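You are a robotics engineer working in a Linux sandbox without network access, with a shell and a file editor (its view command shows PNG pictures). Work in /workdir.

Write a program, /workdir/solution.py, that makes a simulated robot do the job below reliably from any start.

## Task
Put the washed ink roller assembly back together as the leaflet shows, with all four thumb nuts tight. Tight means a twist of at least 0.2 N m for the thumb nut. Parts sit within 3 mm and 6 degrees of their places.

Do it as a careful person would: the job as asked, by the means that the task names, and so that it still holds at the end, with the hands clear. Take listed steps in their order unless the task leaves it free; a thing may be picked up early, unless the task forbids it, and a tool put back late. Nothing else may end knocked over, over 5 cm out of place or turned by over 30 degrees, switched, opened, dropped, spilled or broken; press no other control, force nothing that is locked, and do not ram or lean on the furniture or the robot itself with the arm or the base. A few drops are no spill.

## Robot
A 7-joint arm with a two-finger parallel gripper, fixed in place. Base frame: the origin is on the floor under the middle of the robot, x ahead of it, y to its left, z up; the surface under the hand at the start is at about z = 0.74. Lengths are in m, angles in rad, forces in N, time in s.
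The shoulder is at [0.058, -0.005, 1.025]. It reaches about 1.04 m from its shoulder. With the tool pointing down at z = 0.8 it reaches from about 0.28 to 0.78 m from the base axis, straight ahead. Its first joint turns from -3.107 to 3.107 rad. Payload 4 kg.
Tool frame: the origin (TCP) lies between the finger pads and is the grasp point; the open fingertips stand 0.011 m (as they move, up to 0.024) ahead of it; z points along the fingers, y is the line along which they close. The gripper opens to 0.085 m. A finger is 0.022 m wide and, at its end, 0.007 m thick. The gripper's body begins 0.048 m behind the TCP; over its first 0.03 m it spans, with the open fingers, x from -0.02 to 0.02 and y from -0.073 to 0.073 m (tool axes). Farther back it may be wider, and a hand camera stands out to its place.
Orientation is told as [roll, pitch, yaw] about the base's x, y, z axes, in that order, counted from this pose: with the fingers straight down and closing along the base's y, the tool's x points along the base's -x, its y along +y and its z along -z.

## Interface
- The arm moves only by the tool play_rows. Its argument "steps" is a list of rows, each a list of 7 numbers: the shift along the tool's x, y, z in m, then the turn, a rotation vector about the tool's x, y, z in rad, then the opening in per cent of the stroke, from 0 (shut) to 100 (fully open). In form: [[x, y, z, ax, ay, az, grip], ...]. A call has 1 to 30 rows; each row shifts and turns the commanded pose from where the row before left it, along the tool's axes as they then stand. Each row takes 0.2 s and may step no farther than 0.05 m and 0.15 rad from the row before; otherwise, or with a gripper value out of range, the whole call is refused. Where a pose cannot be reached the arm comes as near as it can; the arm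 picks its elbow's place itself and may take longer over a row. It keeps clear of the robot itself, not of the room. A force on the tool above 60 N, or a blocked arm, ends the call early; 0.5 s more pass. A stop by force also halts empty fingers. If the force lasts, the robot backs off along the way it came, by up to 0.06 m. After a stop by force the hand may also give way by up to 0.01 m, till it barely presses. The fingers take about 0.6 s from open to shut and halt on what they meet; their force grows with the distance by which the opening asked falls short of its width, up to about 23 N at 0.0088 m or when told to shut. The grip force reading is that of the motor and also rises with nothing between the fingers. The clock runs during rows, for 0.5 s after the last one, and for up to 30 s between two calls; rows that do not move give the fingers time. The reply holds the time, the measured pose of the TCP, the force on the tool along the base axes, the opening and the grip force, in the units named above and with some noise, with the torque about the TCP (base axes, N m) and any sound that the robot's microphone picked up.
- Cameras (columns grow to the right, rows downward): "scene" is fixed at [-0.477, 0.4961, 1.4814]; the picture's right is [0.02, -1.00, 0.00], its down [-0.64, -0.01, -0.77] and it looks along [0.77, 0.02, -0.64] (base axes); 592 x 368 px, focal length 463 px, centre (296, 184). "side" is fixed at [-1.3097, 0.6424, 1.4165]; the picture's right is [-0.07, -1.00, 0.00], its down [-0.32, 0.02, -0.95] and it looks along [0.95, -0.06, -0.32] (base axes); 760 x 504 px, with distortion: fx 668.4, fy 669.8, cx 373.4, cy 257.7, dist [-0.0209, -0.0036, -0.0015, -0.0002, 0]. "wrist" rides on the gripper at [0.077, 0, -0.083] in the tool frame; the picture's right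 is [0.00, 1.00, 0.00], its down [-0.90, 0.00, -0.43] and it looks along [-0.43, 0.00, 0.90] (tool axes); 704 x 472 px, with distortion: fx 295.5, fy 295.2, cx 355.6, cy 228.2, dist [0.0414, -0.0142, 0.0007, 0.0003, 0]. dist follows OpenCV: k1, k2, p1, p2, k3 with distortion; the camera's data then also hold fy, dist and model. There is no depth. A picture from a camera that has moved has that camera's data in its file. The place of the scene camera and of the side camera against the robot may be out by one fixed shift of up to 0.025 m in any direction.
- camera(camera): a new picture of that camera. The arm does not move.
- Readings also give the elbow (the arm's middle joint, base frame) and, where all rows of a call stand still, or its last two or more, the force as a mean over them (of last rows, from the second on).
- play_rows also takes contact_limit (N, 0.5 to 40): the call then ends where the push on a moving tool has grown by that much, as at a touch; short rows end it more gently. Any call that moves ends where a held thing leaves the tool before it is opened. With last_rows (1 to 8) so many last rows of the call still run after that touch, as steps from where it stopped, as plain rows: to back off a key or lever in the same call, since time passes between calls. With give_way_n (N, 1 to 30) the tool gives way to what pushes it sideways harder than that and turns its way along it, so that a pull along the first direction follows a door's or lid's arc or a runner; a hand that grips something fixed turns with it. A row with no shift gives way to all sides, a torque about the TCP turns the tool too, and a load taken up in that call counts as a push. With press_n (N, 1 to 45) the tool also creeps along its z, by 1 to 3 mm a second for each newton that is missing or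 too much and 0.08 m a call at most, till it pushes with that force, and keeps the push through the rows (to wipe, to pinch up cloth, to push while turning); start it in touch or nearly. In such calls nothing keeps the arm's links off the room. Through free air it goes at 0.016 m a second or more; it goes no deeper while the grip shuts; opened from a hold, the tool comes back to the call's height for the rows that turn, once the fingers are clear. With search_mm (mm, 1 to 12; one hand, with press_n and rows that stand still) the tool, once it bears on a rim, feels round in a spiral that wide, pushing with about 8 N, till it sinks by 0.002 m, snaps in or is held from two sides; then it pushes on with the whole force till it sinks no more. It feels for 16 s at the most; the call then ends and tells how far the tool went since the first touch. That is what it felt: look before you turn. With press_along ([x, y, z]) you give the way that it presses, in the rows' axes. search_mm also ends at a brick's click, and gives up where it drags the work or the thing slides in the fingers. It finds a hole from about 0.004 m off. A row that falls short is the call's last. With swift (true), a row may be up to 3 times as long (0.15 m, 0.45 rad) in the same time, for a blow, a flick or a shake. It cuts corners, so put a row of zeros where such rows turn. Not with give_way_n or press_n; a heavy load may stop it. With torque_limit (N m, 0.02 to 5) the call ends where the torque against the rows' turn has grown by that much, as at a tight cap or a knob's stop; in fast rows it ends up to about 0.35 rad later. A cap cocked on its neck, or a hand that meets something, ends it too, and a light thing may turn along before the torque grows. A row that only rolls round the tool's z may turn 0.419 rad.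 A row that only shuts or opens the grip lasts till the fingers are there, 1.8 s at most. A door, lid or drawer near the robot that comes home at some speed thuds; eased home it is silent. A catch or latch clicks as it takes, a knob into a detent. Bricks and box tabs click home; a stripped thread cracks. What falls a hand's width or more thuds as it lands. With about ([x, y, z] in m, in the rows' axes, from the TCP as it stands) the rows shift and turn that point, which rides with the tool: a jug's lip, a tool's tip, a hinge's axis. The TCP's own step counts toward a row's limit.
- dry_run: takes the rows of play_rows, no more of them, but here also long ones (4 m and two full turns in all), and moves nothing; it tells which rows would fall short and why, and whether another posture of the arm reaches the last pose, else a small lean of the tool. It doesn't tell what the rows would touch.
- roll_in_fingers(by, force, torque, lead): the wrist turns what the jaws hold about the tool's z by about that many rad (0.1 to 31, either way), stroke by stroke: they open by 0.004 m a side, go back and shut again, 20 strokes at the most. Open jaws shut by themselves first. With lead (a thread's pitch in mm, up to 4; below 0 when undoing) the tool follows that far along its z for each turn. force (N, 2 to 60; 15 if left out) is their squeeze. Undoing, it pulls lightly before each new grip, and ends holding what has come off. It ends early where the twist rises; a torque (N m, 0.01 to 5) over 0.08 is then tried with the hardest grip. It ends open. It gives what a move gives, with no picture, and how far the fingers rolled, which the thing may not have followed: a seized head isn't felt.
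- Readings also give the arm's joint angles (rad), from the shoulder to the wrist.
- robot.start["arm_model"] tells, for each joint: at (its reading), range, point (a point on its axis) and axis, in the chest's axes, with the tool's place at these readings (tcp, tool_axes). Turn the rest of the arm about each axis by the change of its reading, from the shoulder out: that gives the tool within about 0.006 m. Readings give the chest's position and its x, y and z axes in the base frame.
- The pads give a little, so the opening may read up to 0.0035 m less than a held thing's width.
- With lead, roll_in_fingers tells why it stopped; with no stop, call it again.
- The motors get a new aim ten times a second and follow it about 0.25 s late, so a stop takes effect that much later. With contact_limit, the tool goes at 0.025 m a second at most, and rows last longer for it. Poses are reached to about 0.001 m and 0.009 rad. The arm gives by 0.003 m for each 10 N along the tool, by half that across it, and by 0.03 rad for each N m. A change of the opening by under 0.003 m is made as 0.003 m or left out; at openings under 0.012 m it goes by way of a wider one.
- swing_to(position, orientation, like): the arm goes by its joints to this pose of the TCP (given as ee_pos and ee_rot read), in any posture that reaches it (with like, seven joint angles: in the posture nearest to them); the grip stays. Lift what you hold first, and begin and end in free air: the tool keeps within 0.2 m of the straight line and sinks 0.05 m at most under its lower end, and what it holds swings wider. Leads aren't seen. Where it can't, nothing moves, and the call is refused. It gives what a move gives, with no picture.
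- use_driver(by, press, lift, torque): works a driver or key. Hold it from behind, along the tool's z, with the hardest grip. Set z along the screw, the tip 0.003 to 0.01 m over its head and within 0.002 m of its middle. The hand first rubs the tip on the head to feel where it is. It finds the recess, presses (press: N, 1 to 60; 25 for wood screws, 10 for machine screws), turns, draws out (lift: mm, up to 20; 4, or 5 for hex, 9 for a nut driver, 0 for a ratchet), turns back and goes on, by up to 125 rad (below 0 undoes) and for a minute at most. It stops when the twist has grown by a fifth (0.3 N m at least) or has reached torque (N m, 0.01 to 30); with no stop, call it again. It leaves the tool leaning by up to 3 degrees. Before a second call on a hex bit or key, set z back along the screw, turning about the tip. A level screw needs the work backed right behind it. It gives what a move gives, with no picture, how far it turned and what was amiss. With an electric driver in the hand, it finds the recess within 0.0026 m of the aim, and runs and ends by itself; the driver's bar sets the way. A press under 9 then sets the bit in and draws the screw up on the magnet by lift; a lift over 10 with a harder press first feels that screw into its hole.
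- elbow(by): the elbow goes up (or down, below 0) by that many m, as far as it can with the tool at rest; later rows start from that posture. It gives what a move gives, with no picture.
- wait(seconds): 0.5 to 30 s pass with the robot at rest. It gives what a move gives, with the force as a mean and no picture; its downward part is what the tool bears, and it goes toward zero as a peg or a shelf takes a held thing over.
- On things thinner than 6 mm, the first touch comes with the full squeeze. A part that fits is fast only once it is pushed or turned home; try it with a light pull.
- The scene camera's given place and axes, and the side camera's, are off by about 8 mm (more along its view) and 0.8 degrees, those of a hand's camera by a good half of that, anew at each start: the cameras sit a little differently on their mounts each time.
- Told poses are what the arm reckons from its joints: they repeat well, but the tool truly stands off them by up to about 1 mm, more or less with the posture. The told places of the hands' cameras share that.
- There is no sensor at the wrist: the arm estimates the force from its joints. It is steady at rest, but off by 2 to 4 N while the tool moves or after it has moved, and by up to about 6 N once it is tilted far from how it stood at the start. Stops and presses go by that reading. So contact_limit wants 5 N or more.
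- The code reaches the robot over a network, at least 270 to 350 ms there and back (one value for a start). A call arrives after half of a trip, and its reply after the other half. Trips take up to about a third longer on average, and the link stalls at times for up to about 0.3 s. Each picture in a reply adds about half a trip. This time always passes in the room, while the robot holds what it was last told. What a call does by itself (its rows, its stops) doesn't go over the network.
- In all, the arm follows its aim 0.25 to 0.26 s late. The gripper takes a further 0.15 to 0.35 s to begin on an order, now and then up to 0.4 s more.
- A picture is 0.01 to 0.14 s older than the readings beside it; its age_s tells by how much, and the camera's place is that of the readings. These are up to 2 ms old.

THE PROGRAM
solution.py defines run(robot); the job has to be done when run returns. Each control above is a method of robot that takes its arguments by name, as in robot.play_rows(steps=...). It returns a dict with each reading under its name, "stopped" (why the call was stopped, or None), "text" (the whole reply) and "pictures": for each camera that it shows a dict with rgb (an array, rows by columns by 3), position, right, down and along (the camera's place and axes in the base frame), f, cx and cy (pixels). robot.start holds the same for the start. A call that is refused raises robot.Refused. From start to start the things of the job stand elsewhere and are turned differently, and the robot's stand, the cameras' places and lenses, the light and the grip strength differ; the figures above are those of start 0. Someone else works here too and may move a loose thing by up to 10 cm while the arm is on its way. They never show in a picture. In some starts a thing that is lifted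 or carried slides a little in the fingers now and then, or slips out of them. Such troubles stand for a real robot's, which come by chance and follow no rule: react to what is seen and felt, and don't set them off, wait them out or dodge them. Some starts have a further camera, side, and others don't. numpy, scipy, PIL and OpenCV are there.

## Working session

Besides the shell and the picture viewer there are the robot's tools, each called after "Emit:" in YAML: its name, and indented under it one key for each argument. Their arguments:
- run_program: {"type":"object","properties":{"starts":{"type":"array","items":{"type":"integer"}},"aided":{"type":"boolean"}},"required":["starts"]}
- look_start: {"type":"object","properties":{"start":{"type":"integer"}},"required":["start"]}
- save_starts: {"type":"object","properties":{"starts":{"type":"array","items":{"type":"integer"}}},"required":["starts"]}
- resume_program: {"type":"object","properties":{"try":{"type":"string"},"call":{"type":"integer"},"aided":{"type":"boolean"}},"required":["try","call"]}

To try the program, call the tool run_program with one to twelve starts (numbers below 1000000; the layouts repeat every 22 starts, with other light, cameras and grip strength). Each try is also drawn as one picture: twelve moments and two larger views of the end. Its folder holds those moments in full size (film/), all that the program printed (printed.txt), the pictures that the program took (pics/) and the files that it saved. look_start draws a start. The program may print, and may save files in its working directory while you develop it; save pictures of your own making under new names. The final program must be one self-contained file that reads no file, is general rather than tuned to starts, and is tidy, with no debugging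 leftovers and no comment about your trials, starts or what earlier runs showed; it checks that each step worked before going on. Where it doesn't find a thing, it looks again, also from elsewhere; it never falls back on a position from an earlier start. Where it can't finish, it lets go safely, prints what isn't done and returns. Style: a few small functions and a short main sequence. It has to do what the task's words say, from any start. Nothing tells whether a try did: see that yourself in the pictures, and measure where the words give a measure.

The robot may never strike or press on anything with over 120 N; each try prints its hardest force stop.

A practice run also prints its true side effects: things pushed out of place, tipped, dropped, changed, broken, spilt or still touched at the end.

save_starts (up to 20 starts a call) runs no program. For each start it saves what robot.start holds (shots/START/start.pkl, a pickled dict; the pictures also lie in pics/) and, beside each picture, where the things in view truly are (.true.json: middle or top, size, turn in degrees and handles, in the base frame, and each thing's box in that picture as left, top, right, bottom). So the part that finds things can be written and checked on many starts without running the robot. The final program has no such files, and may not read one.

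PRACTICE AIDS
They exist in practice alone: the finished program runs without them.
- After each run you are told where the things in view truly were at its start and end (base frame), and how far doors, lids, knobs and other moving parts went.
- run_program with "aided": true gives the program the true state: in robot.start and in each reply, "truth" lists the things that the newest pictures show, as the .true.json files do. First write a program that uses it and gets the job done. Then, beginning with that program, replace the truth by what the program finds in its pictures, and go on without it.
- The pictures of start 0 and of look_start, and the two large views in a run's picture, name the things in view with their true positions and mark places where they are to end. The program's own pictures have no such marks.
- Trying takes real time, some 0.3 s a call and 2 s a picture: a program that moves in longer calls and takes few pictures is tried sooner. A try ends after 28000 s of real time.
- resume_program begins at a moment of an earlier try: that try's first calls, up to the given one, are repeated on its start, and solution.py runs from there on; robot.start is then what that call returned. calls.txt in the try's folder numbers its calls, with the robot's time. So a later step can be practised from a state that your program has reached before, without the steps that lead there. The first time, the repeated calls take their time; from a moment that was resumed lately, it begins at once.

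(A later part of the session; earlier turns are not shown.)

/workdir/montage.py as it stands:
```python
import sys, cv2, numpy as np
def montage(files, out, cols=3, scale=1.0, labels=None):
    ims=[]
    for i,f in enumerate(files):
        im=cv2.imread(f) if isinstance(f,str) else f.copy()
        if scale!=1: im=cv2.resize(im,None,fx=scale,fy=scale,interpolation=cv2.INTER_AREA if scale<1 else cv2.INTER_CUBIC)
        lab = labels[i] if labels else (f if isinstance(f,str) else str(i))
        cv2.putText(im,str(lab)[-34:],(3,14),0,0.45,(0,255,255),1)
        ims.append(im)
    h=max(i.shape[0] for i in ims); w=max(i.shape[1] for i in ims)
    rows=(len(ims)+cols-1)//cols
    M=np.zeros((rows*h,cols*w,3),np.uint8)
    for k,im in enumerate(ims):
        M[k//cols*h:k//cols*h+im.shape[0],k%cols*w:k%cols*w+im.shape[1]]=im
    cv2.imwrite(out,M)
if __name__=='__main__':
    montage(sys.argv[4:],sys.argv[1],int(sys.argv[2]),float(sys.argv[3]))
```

View /workdir/tmp/a.png

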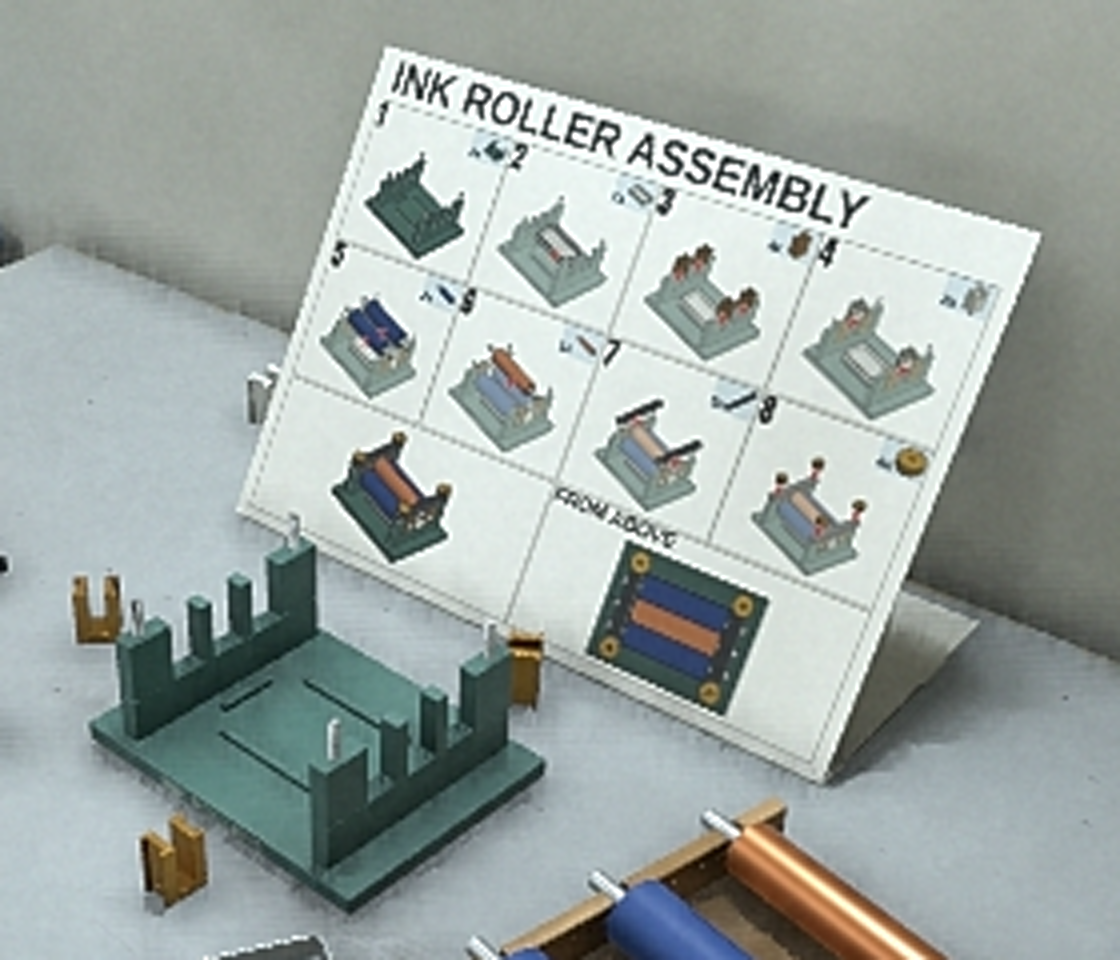

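```bash
cd /workdir; cat > lib0.py <<'E'
import numpy as np, pickle, time
from scipy.spatial.transform import Rotation as Rot
R0=np.diag([-1.,1,-1])
def rpy2R(r): return Rot.from_euler('xyz',r).as_matrix()@R0
def R2rpy(R): return Rot.from_matrix(R@R0).as_euler('xyz')
CAM_P=np.array([0.077,0,-0.083])
def cam_pose(target, dist, az, el):
    """tool pose that puts the wrist camera at dist from target, looking along azimuth az, el below the horizon"""
    tilt=np.arctan2(0.43,0.9)
    pitch=-(np.pi/2-el-tilt)
    R=rpy2R([0,pitch,az])
    al=R@np.array([-0.4293,0,0.9032])
    return np.array(target)-dist*al-R@CAM_P,R
E
cat lib0.py > solution.py; cat >> solution.py <<'E'
LOG=[]
def shot(robot,name):
    r=robot.camera(camera='wrist')
    LOG.append((name,r)); return r
def go(robot,p,R):
    t=time.time()
    try:
        r=robot.swing_to(position=[float(x) for x in p],orientation=[float(x) for x in R2rpy(R)])
        print('swing',np.round(p,4),np.round(R2rpy(R),3),'->',r['ee_pos'],r['ee_rot'],r['joint angles'],r['clock'],r['stopped'],round(time.time()-t,1)); return r
    except robot.Refused as e:
        print('refused',np.round(p,3),e)
def run(robot):
    print([k for k in robot.start])
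    print(robot.start.get('truth'))
    r=robot.play_rows(steps=[[0,0,-0.02,0,0,0,100]])
    print({k:v for k,v in r.items() if k not in('pictures','truth') and not isinstance(v,dict)}, list(r['pictures']))
    r=shot(robot,'first')
    print({k:v for k,v in r.items() if k not in('pictures','truth') and not isinstance(v,dict)}, list(r['pictures']))
    F=np.array([0.38,0.454,0.74]); az=np.radians(46)
    u=np.array([np.cos(az),np.sin(az),0]); v=np.array([-np.sin(az),np.cos(az),0])
    L=F+0.225*u+[0,0,0.12]
    for k,(dv,dz,d) in enumerate([(0,0,0.33),(0.08,0.04,0.2),(-0.08,0.04,0.2),(0.08,-0.04,0.24),(-0.08,-0.04,0.24)]):
        p,R=cam_pose(L+dv*v+[0,0,dz]+dz*0.5*u+[0,0,0.02],d+0.04,az,np.radians(45))
        if go(robot,p,R): shot(robot,'leaf%d'%k)
    for a in [57,12,-33,-78,102,147]:
        p,R=cam_pose(F+[0,0,0.03],0.27,np.radians(a),np.radians(64.6))
        if go(robot,p,R): shot(robot,'frame%d'%a)
    p,R=cam_pose(F+[0,0,0.03],0.25,np.radians(57),np.radians(88))
    if go(robot,p,R): shot(robot,'frametop')
    pickle.dump(LOG,open('log.pkl','wb'))
E
```

```text
(no output)
```

Emit:
run_program:
  starts: [0]
  aided: true

```text
start 0: the program ran to its end; ended at 50 s after 26 calls; force stops 0; side effects: none; picture: runs/003_start0/film.png
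truly, at the start (base frame, m): roller frame middle [0.38, 0.454, 0.789], turned -33.0 degrees; drip pan middle [0.258, 0.356, 0.748], turned -57.0 degrees; bronze bearing middle [0.351, 0.262, 0.758], turned 16.0 degrees; bronze bearing middle [0.073, 0.602, 0.758], turned 10.0 degrees; nylon bearing middle [0.262, 0.623, 0.758], turned 57.0 degrees; nylon bearing middle [0.309, 0.596, 0.758], turned -155.0 degrees; bronze bearing middle [0.056, 0.76, 0.758], turned -19.0 degrees; bronze bearing middle [0.11, 0.491, 0.758], turned 49.0 degrees; rubber roller middle [0.547, 0.302, 0.769], turned -48.0 degrees; copper roller middle [0.603, 0.353, 0.769], turned -48.0 degrees; rubber roller middle [0.491, 0.252, 0.769], turned -48.0 degrees; keeper bar middle [0.218, 0.829, 0.745], turned -175.0 degrees; keeper bar middle [0.184, 0.601, 0.745], turned 66.0 degrees; thumb nut middle [0.058, 0.544, 0.747], turned -116.0 degrees; thumb nut middle [-0.011, 0.629, 0.747], turned -30.0 degrees; thumb nut middle [0.708, 0.252, 0.747], turned 72.0 degrees
truly, at the end (base frame, m): roller frame middle [0.38, 0.454, 0.789], turned -33.0 degrees; drip pan middle [0.258, 0.356, 0.748], turned -57.0 degrees; bronze bearing middle [0.351, 0.262, 0.758], turned 16.0 degrees; bronze bearing middle [0.073, 0.602, 0.758], turned 10.0 degrees; nylon bearing middle [0.262, 0.623, 0.758], turned 57.0 degrees; nylon bearing middle [0.309, 0.596, 0.758], turned -155.0 degrees; bronze bearing middle [0.056, 0.76, 0.758], turned -19.0 degrees; bronze bearing middle [0.11, 0.491, 0.758], turned 49.0 degrees; rubber roller middle [0.547, 0.302, 0.769], turned -48.0 degrees; copper roller middle [0.603, 0.353, 0.769], turned -48.0 degrees; rubber roller middle [0.491, 0.252, 0.769], turned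 -48.0 degrees; keeper bar middle [0.218, 0.829, 0.745], turned -175.0 degrees; keeper bar middle [0.184, 0.601, 0.745], turned 66.0 degrees; thumb nut middle [0.058, 0.544, 0.747], turned -116.0 degrees; thumb nut middle [-0.011, 0.629, 0.747], turned -30.0 degrees; thumb nut middle [0.708, 0.252, 0.747], turned 72.0 degrees
': [0.4432, 0.1211, 1.0498], 'ee_rot': [0.0, 0.0, 0.0], 'wrist_force': [-0.7, 1.1, -3.1], 'moment': [-0.29, -0.02, 0.01], 'opening': 0.0852, 'gripper_force': 0.1, 'joint angles': [-0.443, 0.421, -1.096, 1.555, 0.377, 1.396, 2.459], 'elbow': [0.207, -0.0792, 1.4109], "joints allow a turn about the tool's z of": [5.934, -1.222], 'chest position': [-0.0, -0.0001, 1.0248], 'chest axes': [[1.0, 0.0, 0.0], [0.0, 1.0, 0.0], [0.0, 0.0, 1.0]]} []
{'stopped': None, 'text': 'taken', 'taken': ''} ['wrist']
swing [0.4246 0.5001 1.0896] [ 0.    -0.34   0.803] -> [0.4246, 0.5005, 1.0887] [-0.001, -0.339, 0.805] [0.456, 0.764, -1.237, 1.08, 0.929, 1.442, 2.491] 4.9 None 2.3
swing [0.4446 0.6361 1.0375] [ 0.    -0.34   0.803] -> [0.4454, 0.6362, 1.0378] [-0.002, -0.339, 0.803] [0.874, 1.035, -1.051, 0.478, 1.044, 1.531, 2.662] 8.1 None 1.9
swing [0.5597 0.5249 1.0375] [ 0.    -0.34   0.803] -> [0.5599, 0.5249, 1.0377] [0.0, -0.337, 0.803] [0.532, 1.004, -1.162, 0.661, 1.03, 1.473, 2.801] 10.8 None 1.2
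swing [0.3972 0.587  0.9858] [ 0.    -0.34   0.803] -> [0.3968, 0.5874, 0.9865] [-0.004, -0.34, 0.806] [0.684, 0.899, -1.028, 1.068, 0.972, 1.269, 2.372] 13.7 None 1.4
swing [0.5123 0.4759 0.9858] [ 0.    -0.34   0.803] -> [0.5126, 0.4755, 0.9859] [0.0, -0.34, 0.808] [0.339, 0.871, -1.086, 1.182, 0.918, 1.189, 2.606] 16.2 None 1.5
swing [0.359  0.4217 0.931 ] [-0.     0.002  0.995] -> [0.3583, 0.4214, 0.9309] [-0.002, 0.002, 0.995] [0.401, 0.857, -1.114, 1.401, 0.768, 1.354, 2.599] 18.4 None 1.2
swing [0.3423 0.446  0.931 ] [0.    0.002 0.209] -> [0.3422, 0.4464, 0.9307] [-0.003, 0.007, 0.206] [0.792, 0.651, -0.372, 1.365, 0.239, 1.178, 2.161] 22.0 None 2.0
swing [0.3477 0.475  0.931 ] [ 0.     0.002 -0.576] -> [0.3474, 0.4748, 0.9311] [-0.002, 0.0, -0.574] [1.105, 0.672, 0.152, 1.271, -0.101, 1.206, 1.616] 25.2 None 2.0
swing [0.372  0.4917 0.931 ] [ 0.     0.002 -1.361] -> [0.3715, 0.4918, 0.9307] [-0.001, 0.0, -1.36] [1.236, 0.763, 0.482, 1.155, -0.339, 1.3, 1.0] 28.6 None 2.2
swing [0.388  0.4163 0.931 ] [0.    0.002 1.78 ] -> [0.3884, 0.4162, 0.9308] [-0.002, 0.002, 1.78] [1.3, 0.686, 0.716, 1.391, -0.454, 1.232, -1.908] 38.7 None 4.6
swing [0.4123 0.433  0.931 ] [0.000e+00 2.000e-03 2.566e+00] -> [0.4122, 0.433, 0.9311] [0.003, 0.0, 2.568] [1.075, 0.691, 0.354, 1.262, -0.236, 1.232, -1.292] 42.0 None 1.5
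swing [0.3959 0.4785 0.913 ] [-0.     0.411  0.995] -> [0.3958, 0.4781, 0.9131] [0.003, 0.408, 0.995] [0.998, 1.208, 0.286, 0.291, -0.237, 2.061, -3.056] 48.8 None 2.9
```

```bash
cd /workdir; ls -R runs/003_start0 | head -70; cat runs/003_start0/calls.txt | cut -c1-200 | head; head -c 6000 runs/003_start0/printed.txt | tail -c 2500; ls
```

```text
runs/003_start0:
calls.txt
film
film.png
log.pkl
pics
printed.txt
solution.py

runs/003_start0/film:
00_0s.png
01_5s.png
02_5s.png
03_11s.png
04_16s.png
05_22s.png
06_22s.png
07_29s.png
08_39s.png
09_49s.png
10_49s.png
11_50s.png

runs/003_start0/pics:
000_scene.json
000_scene.png
000_side.json
000_side.png
000_wrist.json
000_wrist.png
002_wrist.json
002_wrist.png
004_wrist.json
004_wrist.png
007_wrist.json
007_wrist.png
010_wrist.json
010_wrist.png
012_wrist.json
012_wrist.png
015_wrist.json
015_wrist.png
017_wrist.json
017_wrist.png
020_wrist.json
020_wrist.png
022_wrist.json
022_wrist.png
025_wrist.json
025_wrist.png
028_wrist.json
028_wrist.png
030_wrist.json
030_wrist.png
033_wrist.json
033_wrist.png
1 0.9 s play_rows
2 1.3 s camera
3 4.9 s swing_to
4 5.2 s camera
5 8.1 s swing_to
6 8.5 s camera
7 10.8 s swing_to
8 11.2 s camera
9 13.7 s swing_to
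10 14.1 s camera
': [0.4432, 0.1211, 1.0498], 'ee_rot': [0.0, 0.0, 0.0], 'wrist_force': [-0.7, 1.1, -3.1], 'moment': [-0.29, -0.02, 0.01], 'opening': 0.0852, 'gripper_force': 0.1, 'joint angles': [-0.443, 0.421, -1.096, 1.555, 0.377, 1.396, 2.459], 'elbow': [0.207, -0.0792, 1.4109], "joints allow a turn about the tool's z of": [5.934, -1.222], 'chest position': [-0.0, -0.0001, 1.0248], 'chest axes': [[1.0, 0.0, 0.0], [0.0, 1.0, 0.0], [0.0, 0.0, 1.0]]} []
{'stopped': None, 'text': 'taken', 'taken': ''} ['wrist']
swing [0.4246 0.5001 1.0896] [ 0.    -0.34   0.803] -> [0.4246, 0.5005, 1.0887] [-0.001, -0.339, 0.805] [0.456, 0.764, -1.237, 1.08, 0.929, 1.442, 2.491] 4.9 None 2.3
swing [0.4446 0.6361 1.0375] [ 0.    -0.34   0.803] -> [0.4454, 0.6362, 1.0378] [-0.002, -0.339, 0.803] [0.874, 1.035, -1.051, 0.478, 1.044, 1.531, 2.662] 8.1 None 1.9
swing [0.5597 0.5249 1.0375] [ 0.    -0.34   0.803] -> [0.5599, 0.5249, 1.0377] [0.0, -0.337, 0.803] [0.532, 1.004, -1.162, 0.661, 1.03, 1.473, 2.801] 10.8 None 1.2
swing [0.3972 0.587  0.9858] [ 0.    -0.34   0.803] -> [0.3968, 0.5874, 0.9865] [-0.004, -0.34, 0.806] [0.684, 0.899, -1.028, 1.068, 0.972, 1.269, 2.372] 13.7 None 1.4
swing [0.5123 0.4759 0.9858] [ 0.    -0.34   0.803] -> [0.5126, 0.4755, 0.9859] [0.0, -0.34, 0.808] [0.339, 0.871, -1.086, 1.182, 0.918, 1.189, 2.606] 16.2 None 1.5
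swing [0.359  0.4217 0.931 ] [-0.     0.002  0.995] -> [0.3583, 0.4214, 0.9309] [-0.002, 0.002, 0.995] [0.401, 0.857, -1.114, 1.401, 0.768, 1.354, 2.599] 18.4 None 1.2
swing [0.3423 0.446  0.931 ] [0.    0.002 0.209] -> [0.3422, 0.4464, 0.9307] [-0.003, 0.007, 0.206] [0.792, 0.651, -0.372, 1.365, 0.239, 1.178, 2.161] 22.0 None 2.0
swing [0.3477 0.475  0.931 ] [ 0.     0.002 -0.576] -> [0.3474, 0.4748, 0.9311] [-0.002, 0.0, -0.574] [1.105, 0.672, 0.152, 1.271, -0.101, 1.206, 1.616] 25.2 None 2.0
swing [0.372  0.4917 0.931 ] [ 0.     0.002 -1.361] -> [0.3715, 0.4918, 0.9307] [-0.001, 0.0, -1.36] [1.236, 0.763, 0.482, 1.155, -0.339, 1.3, 1.0] 28.6 None 2.2
swing [0.388  0.4163 0.931 ] [0.    0.002 1.78 ] -> [0.3884, 0.4162, 0.9308] [-0.002, 0.002, 1.78] [1.3, 0.686, 0.716, 1.391, -0.454, 1.232, -1.908] 38.7 None 4.6
swing [0.4123 0.433  0.931 ] [0.000e+00 2.000e-03 2.566e+00] -> [0.4122, 0.433, 0.9311] [0.003, 0.0, 2.568] [1.075, 0.691, 0.354, 1.262, -0.236, 1.232, -1.292] 42.0 None 1.5
swing [0.3959 0.4785 0.913 ] [-0.     0.411  0.995] -> [0.3958, 0.4781, 0.9131] [0.003, 0.408, 0.995] [0.998, 1.208, 0.286, 0.291, -0.237, 2.061, -3.056] 48.8 None 2.9
lib0.py
montage.py
pics
runs
shots
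solution.py
start0
tmp
```

```bash
cd /workdir; python3 - <<'E'
import pickle,cv2
from montage import montage
L=pickle.load(open('runs/003_start0/log.pkl','rb'))
ims=[r['pictures']['wrist']['rgb'][::-1,::-1,::-1].copy() for n,r in L]
montage(ims[2:6],'tmp/a.png',2,1.4,[n for n,_ in L[2:6]])
montage(ims[6:],'tmp/b.png',3,0.9,[n for n,_ in L[6:]])
print(open('runs/003_start0/printed.txt').read()[:200])
print(L[-1][1].keys(), L[-1][1].get('truth'))
E
```

```text
['stopped', 'text', 'clock', 'ee_pos', 'ee_rot', 'wrist_force', 'moment', 'opening', 'gripper_force', 'joint angles', 'elbow', 'chest position', 'chest axes', 'truth', 'pictures', 'arm_model']
[{'name
dict_keys(['stopped', 'text', 'taken', 'truth', 'pictures']) [{'name': 'roller frame', 'centre': [0.38, 0.454, 0.789], 'size': [0.2, 0.15, 0.099], 'yaw': -33.0, 'tilt': 0, 'foot_top_z': [0.74, 0.839]}, {'name': 'drip pan', 'centre': [0.258, 0.356, 0.748], 'size': [0.1, 0.056, 0.016], 'yaw': -57.0, 'tilt': 0, 'foot_top_z': [0.74, 0.756]}, {'name': 'bronze bearing', 'centre': [0.351, 0.262, 0.758], 'size': [0.019, 0.026, 0.036], 'yaw': 16.0, 'tilt': 0, 'foot_top_z': [0.74, 0.776]}, {'name': 'bronze bearing', 'centre': [0.073, 0.602, 0.758], 'size': [0.019, 0.026, 0.036], 'yaw': 10.0, 'tilt': 0, 'foot_top_z': [0.74, 0.776]}, {'name': 'nylon bearing', 'centre': [0.262, 0.623, 0.758], 'size': [0.019, 0.026, 0.036], 'yaw': 57.0, 'tilt': 0, 'foot_top_z': [0.74, 0.776]}, {'name': 'nylon bearing', 'centre': [0.309, 0.596, 0.758], 'size': [0.019, 0.026, 0.036], 'yaw': -155.0, 'tilt': 0, 'foot_top_z': [0.74, 0.776]}, {'name': 'bronze bearing', 'centre': [0.056, 0.76, 0.758], 'size': [0.019, 0.026, 0.036], 'yaw': -19.0, 'tilt': 0, 'foot_top_z': [0.74, 0.776]}, {'name': 'bronze bearing', 'centre': [0.11, 0.491, 0.758], 'size': [0.019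, 0.026, 0.036], 'yaw': 49.0, 'tilt': 0, 'foot_top_z': [0.74, 0.776]}, {'name': 'rubber roller', 'centre': [0.547, 0.302, 0.769], 'size': [0.176, 0.036, 0.036], 'yaw': -48.0, 'tilt': 9, 'foot_top_z': [0.748, 0.789]}, {'name': 'copper roller', 'centre': [0.603, 0.353, 0.769], 'size': [0.176, 0.03, 0.03], 'yaw': -48.0, 'tilt': 9, 'foot_top_z': [0.752, 0.786]}, {'name': 'rubber roller', 'centre': [0.491, 0.252, 0.769], 'size': [0.176, 0.036, 0.036], 'yaw': -48.0, 'tilt': 9, 'foot_top_z': [0.748, 0.789]}, {'name': 'keeper bar', 'centre': [0.218, 0.829, 0.745], 'size': [0.018, 0.136, 0.01], 'yaw': -175.0, 'tilt': 0, 'foot_top_z': [0.74, 0.75]}, {'name': 'keeper bar', 'centre': [0.184, 0.601, 0.745], 'size': [0.018, 0.136, 0.01], 'yaw': 66.0, 'tilt': 0, 'foot_top_z': [0.74, 0.75]}, {'name': 'thumb nut', 'centre': [0.058, 0.544, 0.747], 'size': [0.026, 0.026, 0.014], 'yaw': -116.0, 'tilt': 0, 'foot_top_z': [0.74, 0.754]}, {'name': 'thumb nut', 'centre': [-0.011, 0.629, 0.747], 'size': [0.026, 0.026, 0.014], 'yaw': -30.0, 'tilt': 0, 'foot_top_z': [0.74, 0.754]}, {'name': 'thumb nut', 'centre': [0.708, 0.252, 0.747], 'size': [0.026, 0.026, 0.014], 'yaw': 72.0, 'tilt': 0, 'foot_top_z': [0.74, 0.754]}]
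```

View /workdir/tmp/a.png

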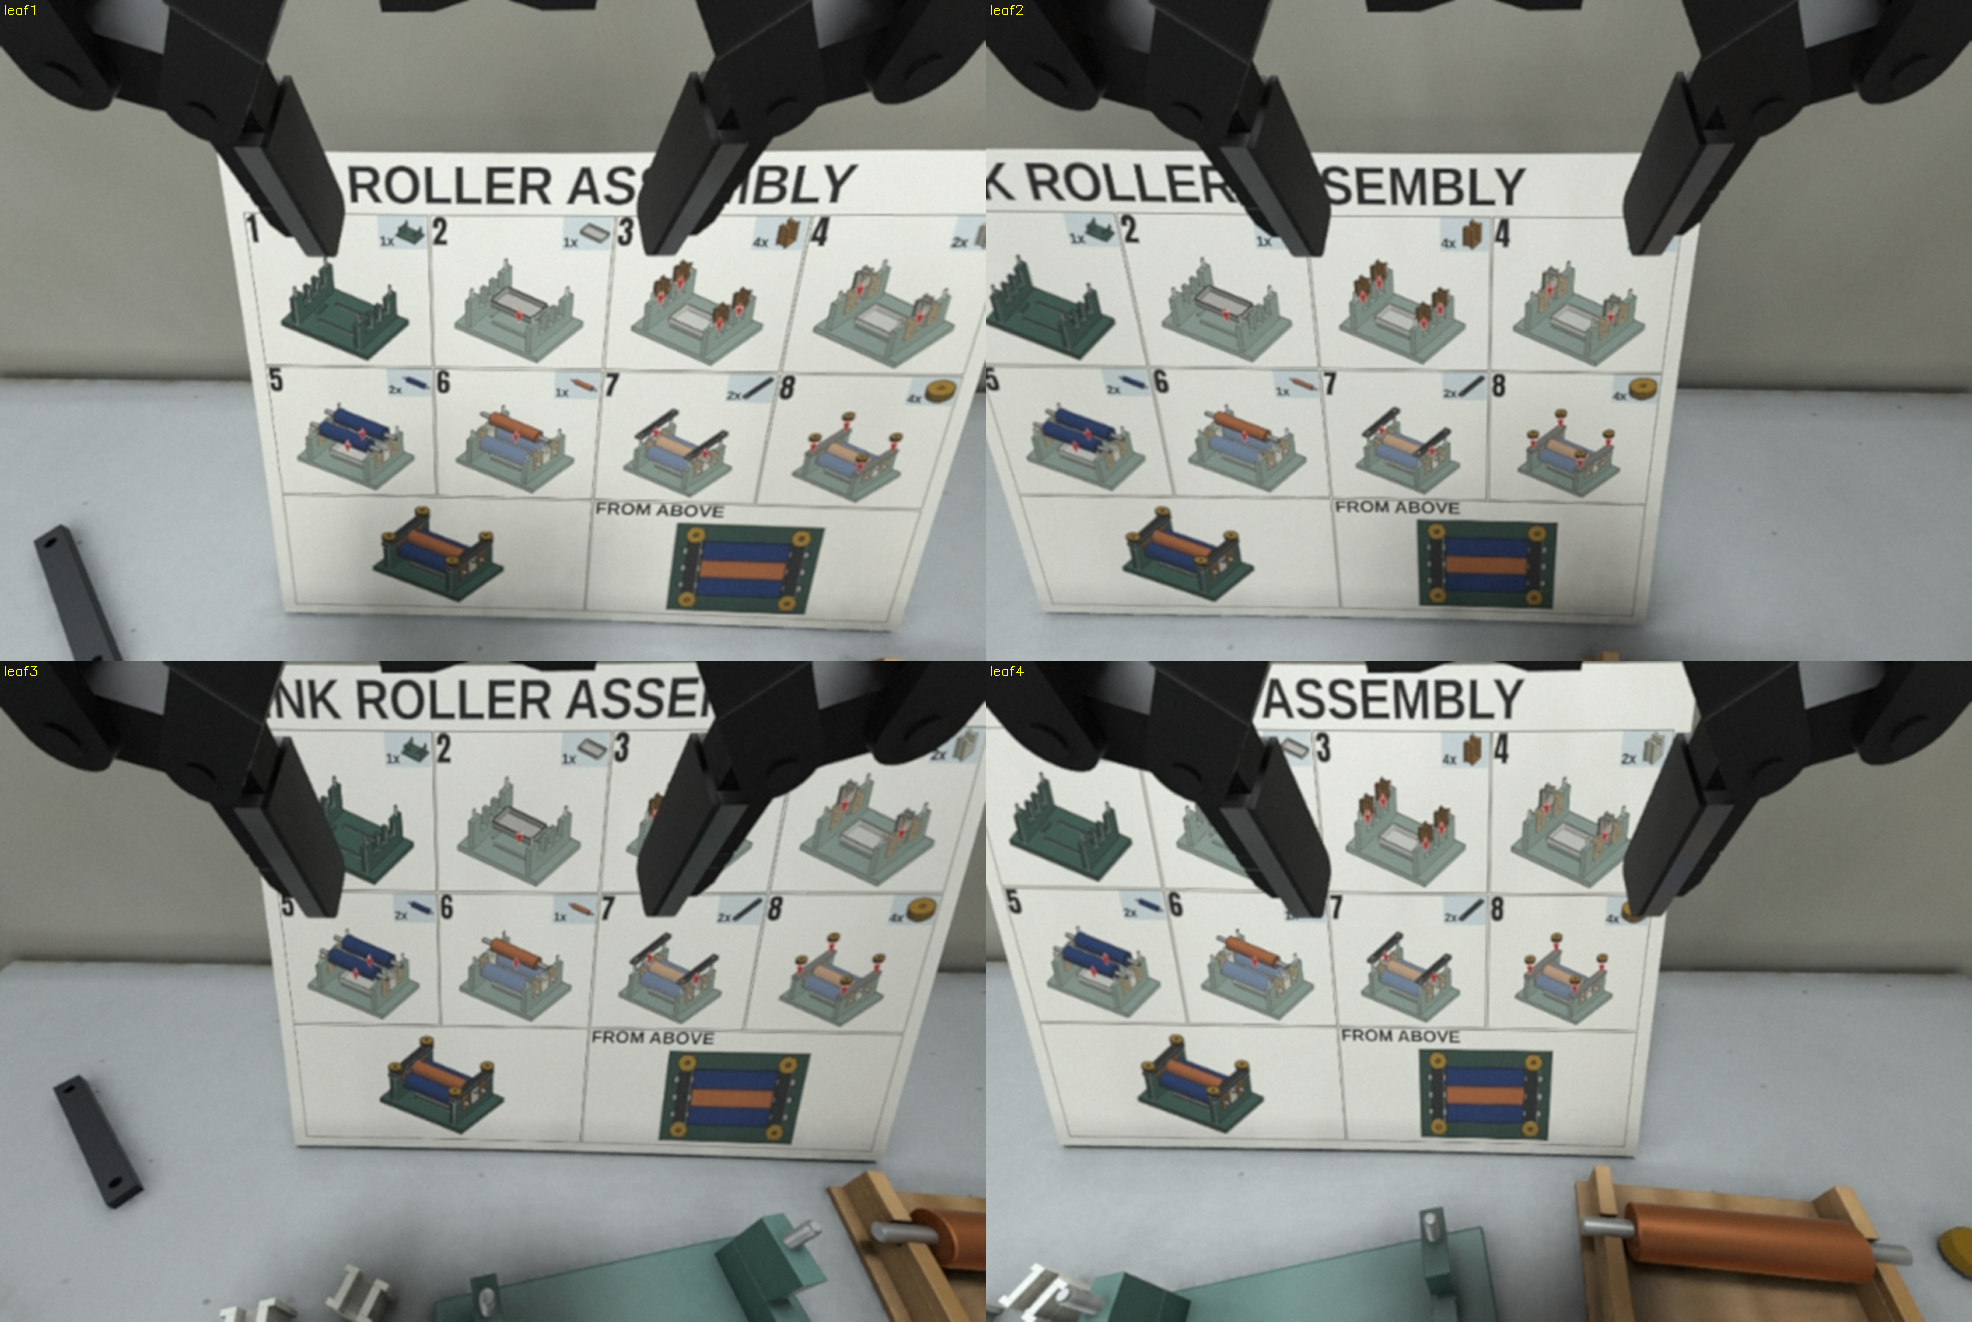

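View /workdir/tmp/b.png

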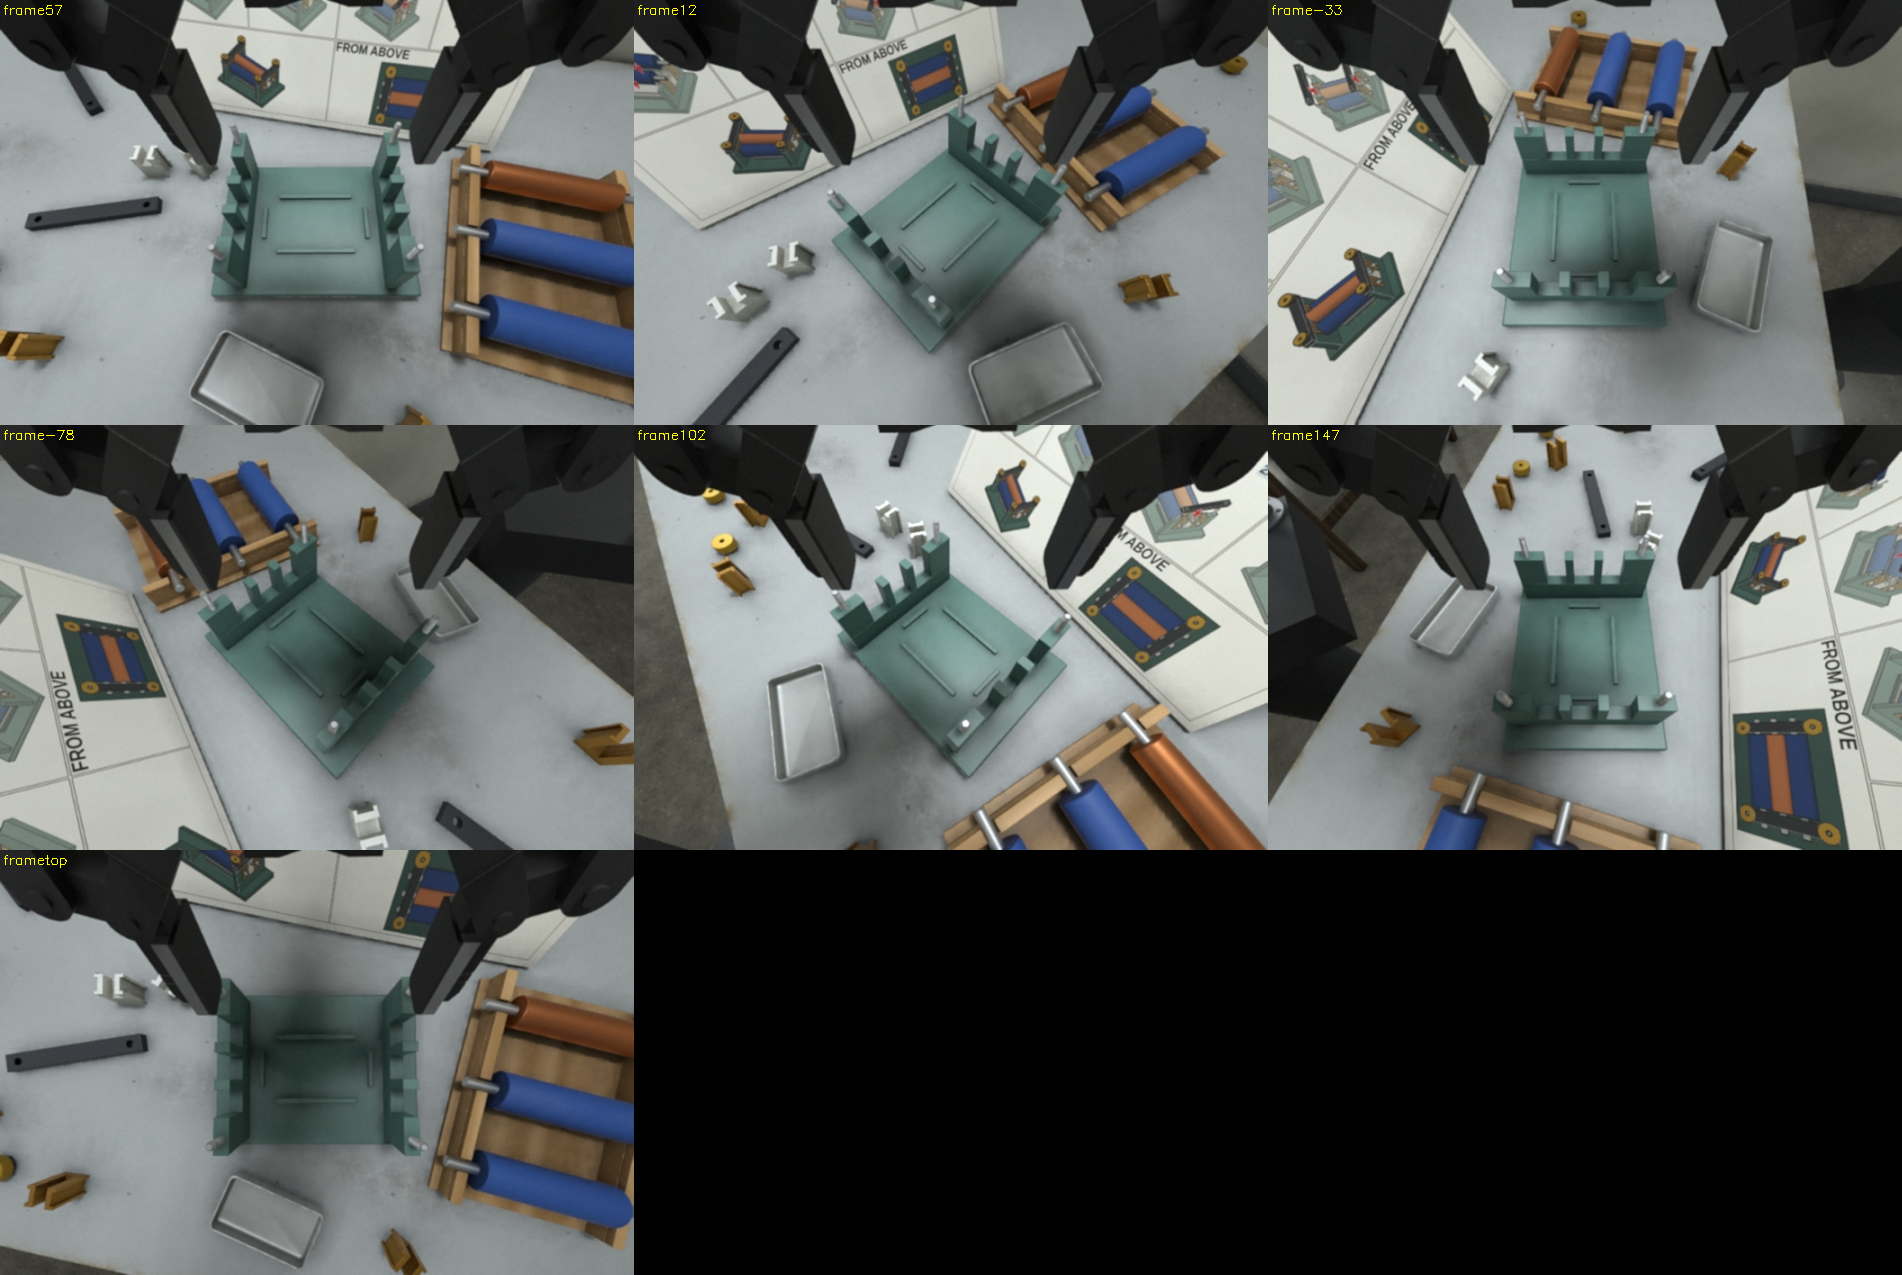

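```bash
cd /workdir; cat lib0.py > solution.py; cat >> solution.py <<'E'
LOG=[]
LAST={}
def shot(robot,name,cam='wrist'):
    r=robot.camera(camera=cam)
    r['last']=dict(LAST)
    LOG.append((name,r)); return r
def go(robot,p,R):
    try:
        r=robot.swing_to(position=[float(x) for x in p],orientation=[float(x) for x in R2rpy(R)])
        r=robot.wait(seconds=0.5)
        LAST.update(r)
        print(np.round(p,3),r['joint angles'],r['clock'],r['stopped']); return r
    except robot.Refused as e:
        print('refused',np.round(p,3),e)
def run(robot):
    F=np.array([0.38,0.454,0.74])
    def around(name,c,d,el,azs,up=0.2):
        for a in azs:
            p,R=cam_pose(c,d,np.radians(a),np.radians(el))
            if not go(robot,p+[0,0,0.1],R): continue
            if go(robot,p,R): shot(robot,'%s_%d_%d'%(name,a,el))
            robot.play_rows(steps=[list(R.T@[0,0,0.033])+[0,0,0,100]]*3)
    ex=np.array([np.cos(np.radians(-33)),np.sin(np.radians(-33)),0])
    around('wallA',F+0.07*ex+[0,0,0.06],0.17,64.6,[-33,-78,-123])
    around('wallA',F+0.07*ex+[0,0,0.06],0.17,40,[-33])
    around('wallB',F-0.07*ex+[0,0,0.06],0.17,40,[-33])
    around('wallB',F-0.07*ex+[0,0,0.06],0.17,64.6,[-33,12,57])
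    around('pan',[0.258,0.356,0.748],0.16,64.6,[33,-12,-57])
    around('bronze',[0.11,0.491,0.758],0.135,64.6,[49,4,-41,-86])
    around('bronze',[0.11,0.491,0.758],0.135,45,[-41,-131])
    shot(robot,'sc','scene');shot(robot,'sd','side')
    around('nylon',[0.262,0.623,0.758],0.135,64.6,[57,12,-33])
    around('nut',[-0.011,0.629,0.747],0.135,64.6,[57,-33])
    around('nut',[-0.011,0.629,0.747],0.135,40,[-33])
    around('bar',[0.184,0.601,0.745],0.15,64.6,[66,-24])
    around('roll',[0.547,0.302,0.769],0.19,64.6,[-48,-138,22])
    pickle.dump(LOG,open('log.pkl','wb'))
E
```

```text
(no output)
```

Emit:
run_program:
  starts: [0]

```text
start 0: the program ran to its end; ended at 300 s after 170 calls; force stops 0; side effects: none; picture: runs/004_start0/film.png
truly, at the start (base frame, m): roller frame middle [0.38, 0.454, 0.789], turned -33.0 degrees; drip pan middle [0.258, 0.356, 0.748], turned -57.0 degrees; bronze bearing middle [0.351, 0.262, 0.758], turned 16.0 degrees; bronze bearing middle [0.073, 0.602, 0.758], turned 10.0 degrees; nylon bearing middle [0.262, 0.623, 0.758], turned 57.0 degrees; nylon bearing middle [0.309, 0.596, 0.758], turned -155.0 degrees; bronze bearing middle [0.056, 0.76, 0.758], turned -19.0 degrees; bronze bearing middle [0.11, 0.491, 0.758], turned 49.0 degrees; rubber roller middle [0.547, 0.302, 0.769], turned -48.0 degrees; copper roller middle [0.603, 0.353, 0.769], turned -48.0 degrees; rubber roller middle [0.491, 0.252, 0.769], turned -48.0 degrees; keeper bar middle [0.218, 0.829, 0.745], turned -175.0 degrees; keeper bar middle [0.184, 0.601, 0.745], turned 66.0 degrees; thumb nut middle [0.058, 0.544, 0.747], turned -116.0 degrees; thumb nut middle [-0.011, 0.629, 0.747], turned -30.0 degrees; thumb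 nut middle [0.708, 0.252, 0.747], turned 72.0 degrees
truly, at the end (base frame, m): roller frame middle [0.38, 0.454, 0.789], turned -33.0 degrees; drip pan middle [0.258, 0.356, 0.748], turned -57.0 degrees; bronze bearing middle [0.351, 0.262, 0.758], turned 16.0 degrees; bronze bearing middle [0.073, 0.602, 0.758], turned 10.0 degrees; nylon bearing middle [0.262, 0.623, 0.758], turned 57.0 degrees; nylon bearing middle [0.309, 0.596, 0.758], turned -155.0 degrees; bronze bearing middle [0.056, 0.76, 0.758], turned -19.0 degrees; bronze bearing middle [0.11, 0.491, 0.758], turned 49.0 degrees; rubber roller middle [0.547, 0.302, 0.769], turned -48.0 degrees; copper roller middle [0.603, 0.353, 0.769], turned -48.0 degrees; rubber roller middle [0.491, 0.252, 0.769], turned -48.0 degrees; keeper bar middle [0.218, 0.829, 0.745], turned -175.0 degrees; keeper bar middle [0.184, 0.601, 0.745], turned 66.0 degrees; thumb nut middle [0.058, 0.544, 0.747], turned -116.0 degrees; thumb nut middle [-0.011, 0.629, 0.747], turned -30.0 degrees; thumb nut middle [0.708, 0.252, 0.747], turned 72.0 degrees
56, -0.222, 1.646, 0.216, 0.766, 1.602] 122.1 None
[0.124 0.478 0.897] [1.478, 0.553, 0.072, 1.611, -0.051, 0.976, 1.037] 129.8 None
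[0.124 0.478 0.797] [1.363, 0.721, -0.113, 1.702, 0.115, 0.726, 0.888] 133.0 None
[0.111 0.472 0.897] [1.583, 0.541, 0.185, 1.641, -0.113, 0.97, 0.279] 139.3 None
[0.111 0.472 0.797] [1.426, 0.702, -0.051, 1.738, 0.051, 0.7, 0.134] 142.6 None
[0.114 0.488 0.901] [1.475, 0.744, -0.251, 1.326, 0.405, 1.37, 0.606] 148.4 None
[0.114 0.488 0.801] [1.508, 0.874, -0.187, 1.417, 0.417, 1.148, 0.553] 151.5 None
[0.107 0.487 0.901] [1.585, 0.791, 0.419, 1.255, -0.414, 1.489, -0.274] 159.3 None
[0.107 0.487 0.801] [1.562, 0.916, 0.367, 1.349, -0.447, 1.272, -0.22] 163.2 None
[0.272 0.639 0.897] [1.011, 1.211, -1.164, 0.613, 1.04, 1.649, 2.571] 177.3 None
[0.272 0.639 0.797] [0.965, 1.312, -1.108, 0.764, 1.056, 1.459, 2.499] 180.3 None
[0.281 0.627 0.897] [1.115, 1.03, -0.384, 0.707, 0.325, 1.445, 1.991] 186.7 None
[0.281 0.627 0.797] [1.173, 1.1, -0.161, 0.841, 0.147, 1.215, 2.053] 189.9 None
[0.278 0.613 0.897] [1.272, 0.949, 0.136, 0.826, -0.12, 1.372, 1.4] 196.3 None
[0.278 0.613 0.797] [1.213, 1.044, -0.035, 0.955, 0.031, 1.141, 1.319] 199.5 None
[-0.001  0.645  0.886] [1.504, 1.0, -0.464, 0.834, 0.396, 1.381, 2.283] 206.8 None
[-0.001  0.645  0.786] [1.525, 1.086, -0.344, 0.956, 0.325, 1.148, 2.313] 209.9 None
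[0.005 0.619 0.886] [1.888, 0.909, 0.55, 1.035, -0.445, 1.306, 1.169] 217.7 None
[0.005 0.619 0.786] [1.826, 1.004, 0.377, 1.131, -0.367, 1.07, 1.127] 220.9 None
[-0.01   0.628  0.89 ] [1.892, 1.33, 1.243, 0.148, -0.866, 2.033, 0.932] 229.3 None
[-0.01   0.628  0.79 ] [1.885, 1.342, 0.408, 0.396, -0.087, 1.721, 0.84] 234.0 None
[0.189 0.613 0.897] [1.129, 0.956, -0.607, 0.951, 0.497, 1.36, 2.663] 244.0 None
[0.189 0.613 0.797] [1.122, 1.063, -0.576, 1.068, 0.55, 1.152, 2.615] 247.1 None
[0.196 0.596 0.897] [1.503, 0.85, 0.36, 1.066, -0.286, 1.271, 1.555] 255.5 None
[0.196 0.596 0.797] [1.389, 0.949, 0.096, 1.171, -0.094, 1.025, 1.44] 258.8 None
[0.544 0.305 0.958] [0.78, 0.714, 0.454, 1.154, -0.304, 1.337, 1.948] 264.9 None
[0.544 0.305 0.858] [0.658, 0.791, 0.19, 1.297, -0.157, 1.072, 1.857] 269.0 None
[0.55  0.305 0.958] [0.791, 0.731, 0.496, 1.129, -0.333, 1.356, 0.401] 277.6 None
[0.55  0.305 0.858] [0.675, 0.803, 0.236, 1.278, -0.192, 1.084, 0.311] 280.9 None
[0.543 0.3   0.958] [0.119, 0.909, -1.063, 1.126, 0.763, 1.494, 2.496] 292.6 None
[0.543 0.3   0.858] [0.108, 1.009, -0.993, 1.281, 0.833, 1.281, 2.423] 296.4 None
```

```bash
cd /workdir; python3 - <<'E'
import pickle,cv2
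from montage import montage
L=pickle.load(open('runs/004_start0/log.pkl','rb'))
W=[(n,r['pictures']['wrist']['rgb'][::-1,::-1,::-1].copy()) for n,r in L if 'wrist' in r['pictures']]
print([n for n,_ in W])
A=[(n,i[110:350,230:470]) for n,i in W if n[:3] in('bro','nyl','nut')]
montage([i for _,i in A],'tmp/a.png',4,2,[n for n,_ in A])
A=[(n,i[70:420,110:590]) for n,i in W if n[:3] in('wal','pan','bar')]
montage([i for _,i in A][:12],'tmp/b.png',4,1,[n for n,_ in A])
E
```

```text
['wallA_-33_64', 'wallA_-78_64', 'wallA_-123_64', 'wallA_-33_40', 'wallB_-33_40', 'wallB_-33_64', 'wallB_12_64', 'wallB_57_64', 'pan_33_64', 'pan_-12_64', 'pan_-57_64', 'bronze_49_64', 'bronze_4_64', 'bronze_-41_64', 'bronze_-86_64', 'bronze_-41_45', 'bronze_-131_45', 'nylon_57_64', 'nylon_12_64', 'nylon_-33_64', 'nut_57_64', 'nut_-33_64', 'nut_-33_40', 'bar_66_64', 'bar_-24_64', 'roll_-48_64', 'roll_-138_64', 'roll_22_64']
```

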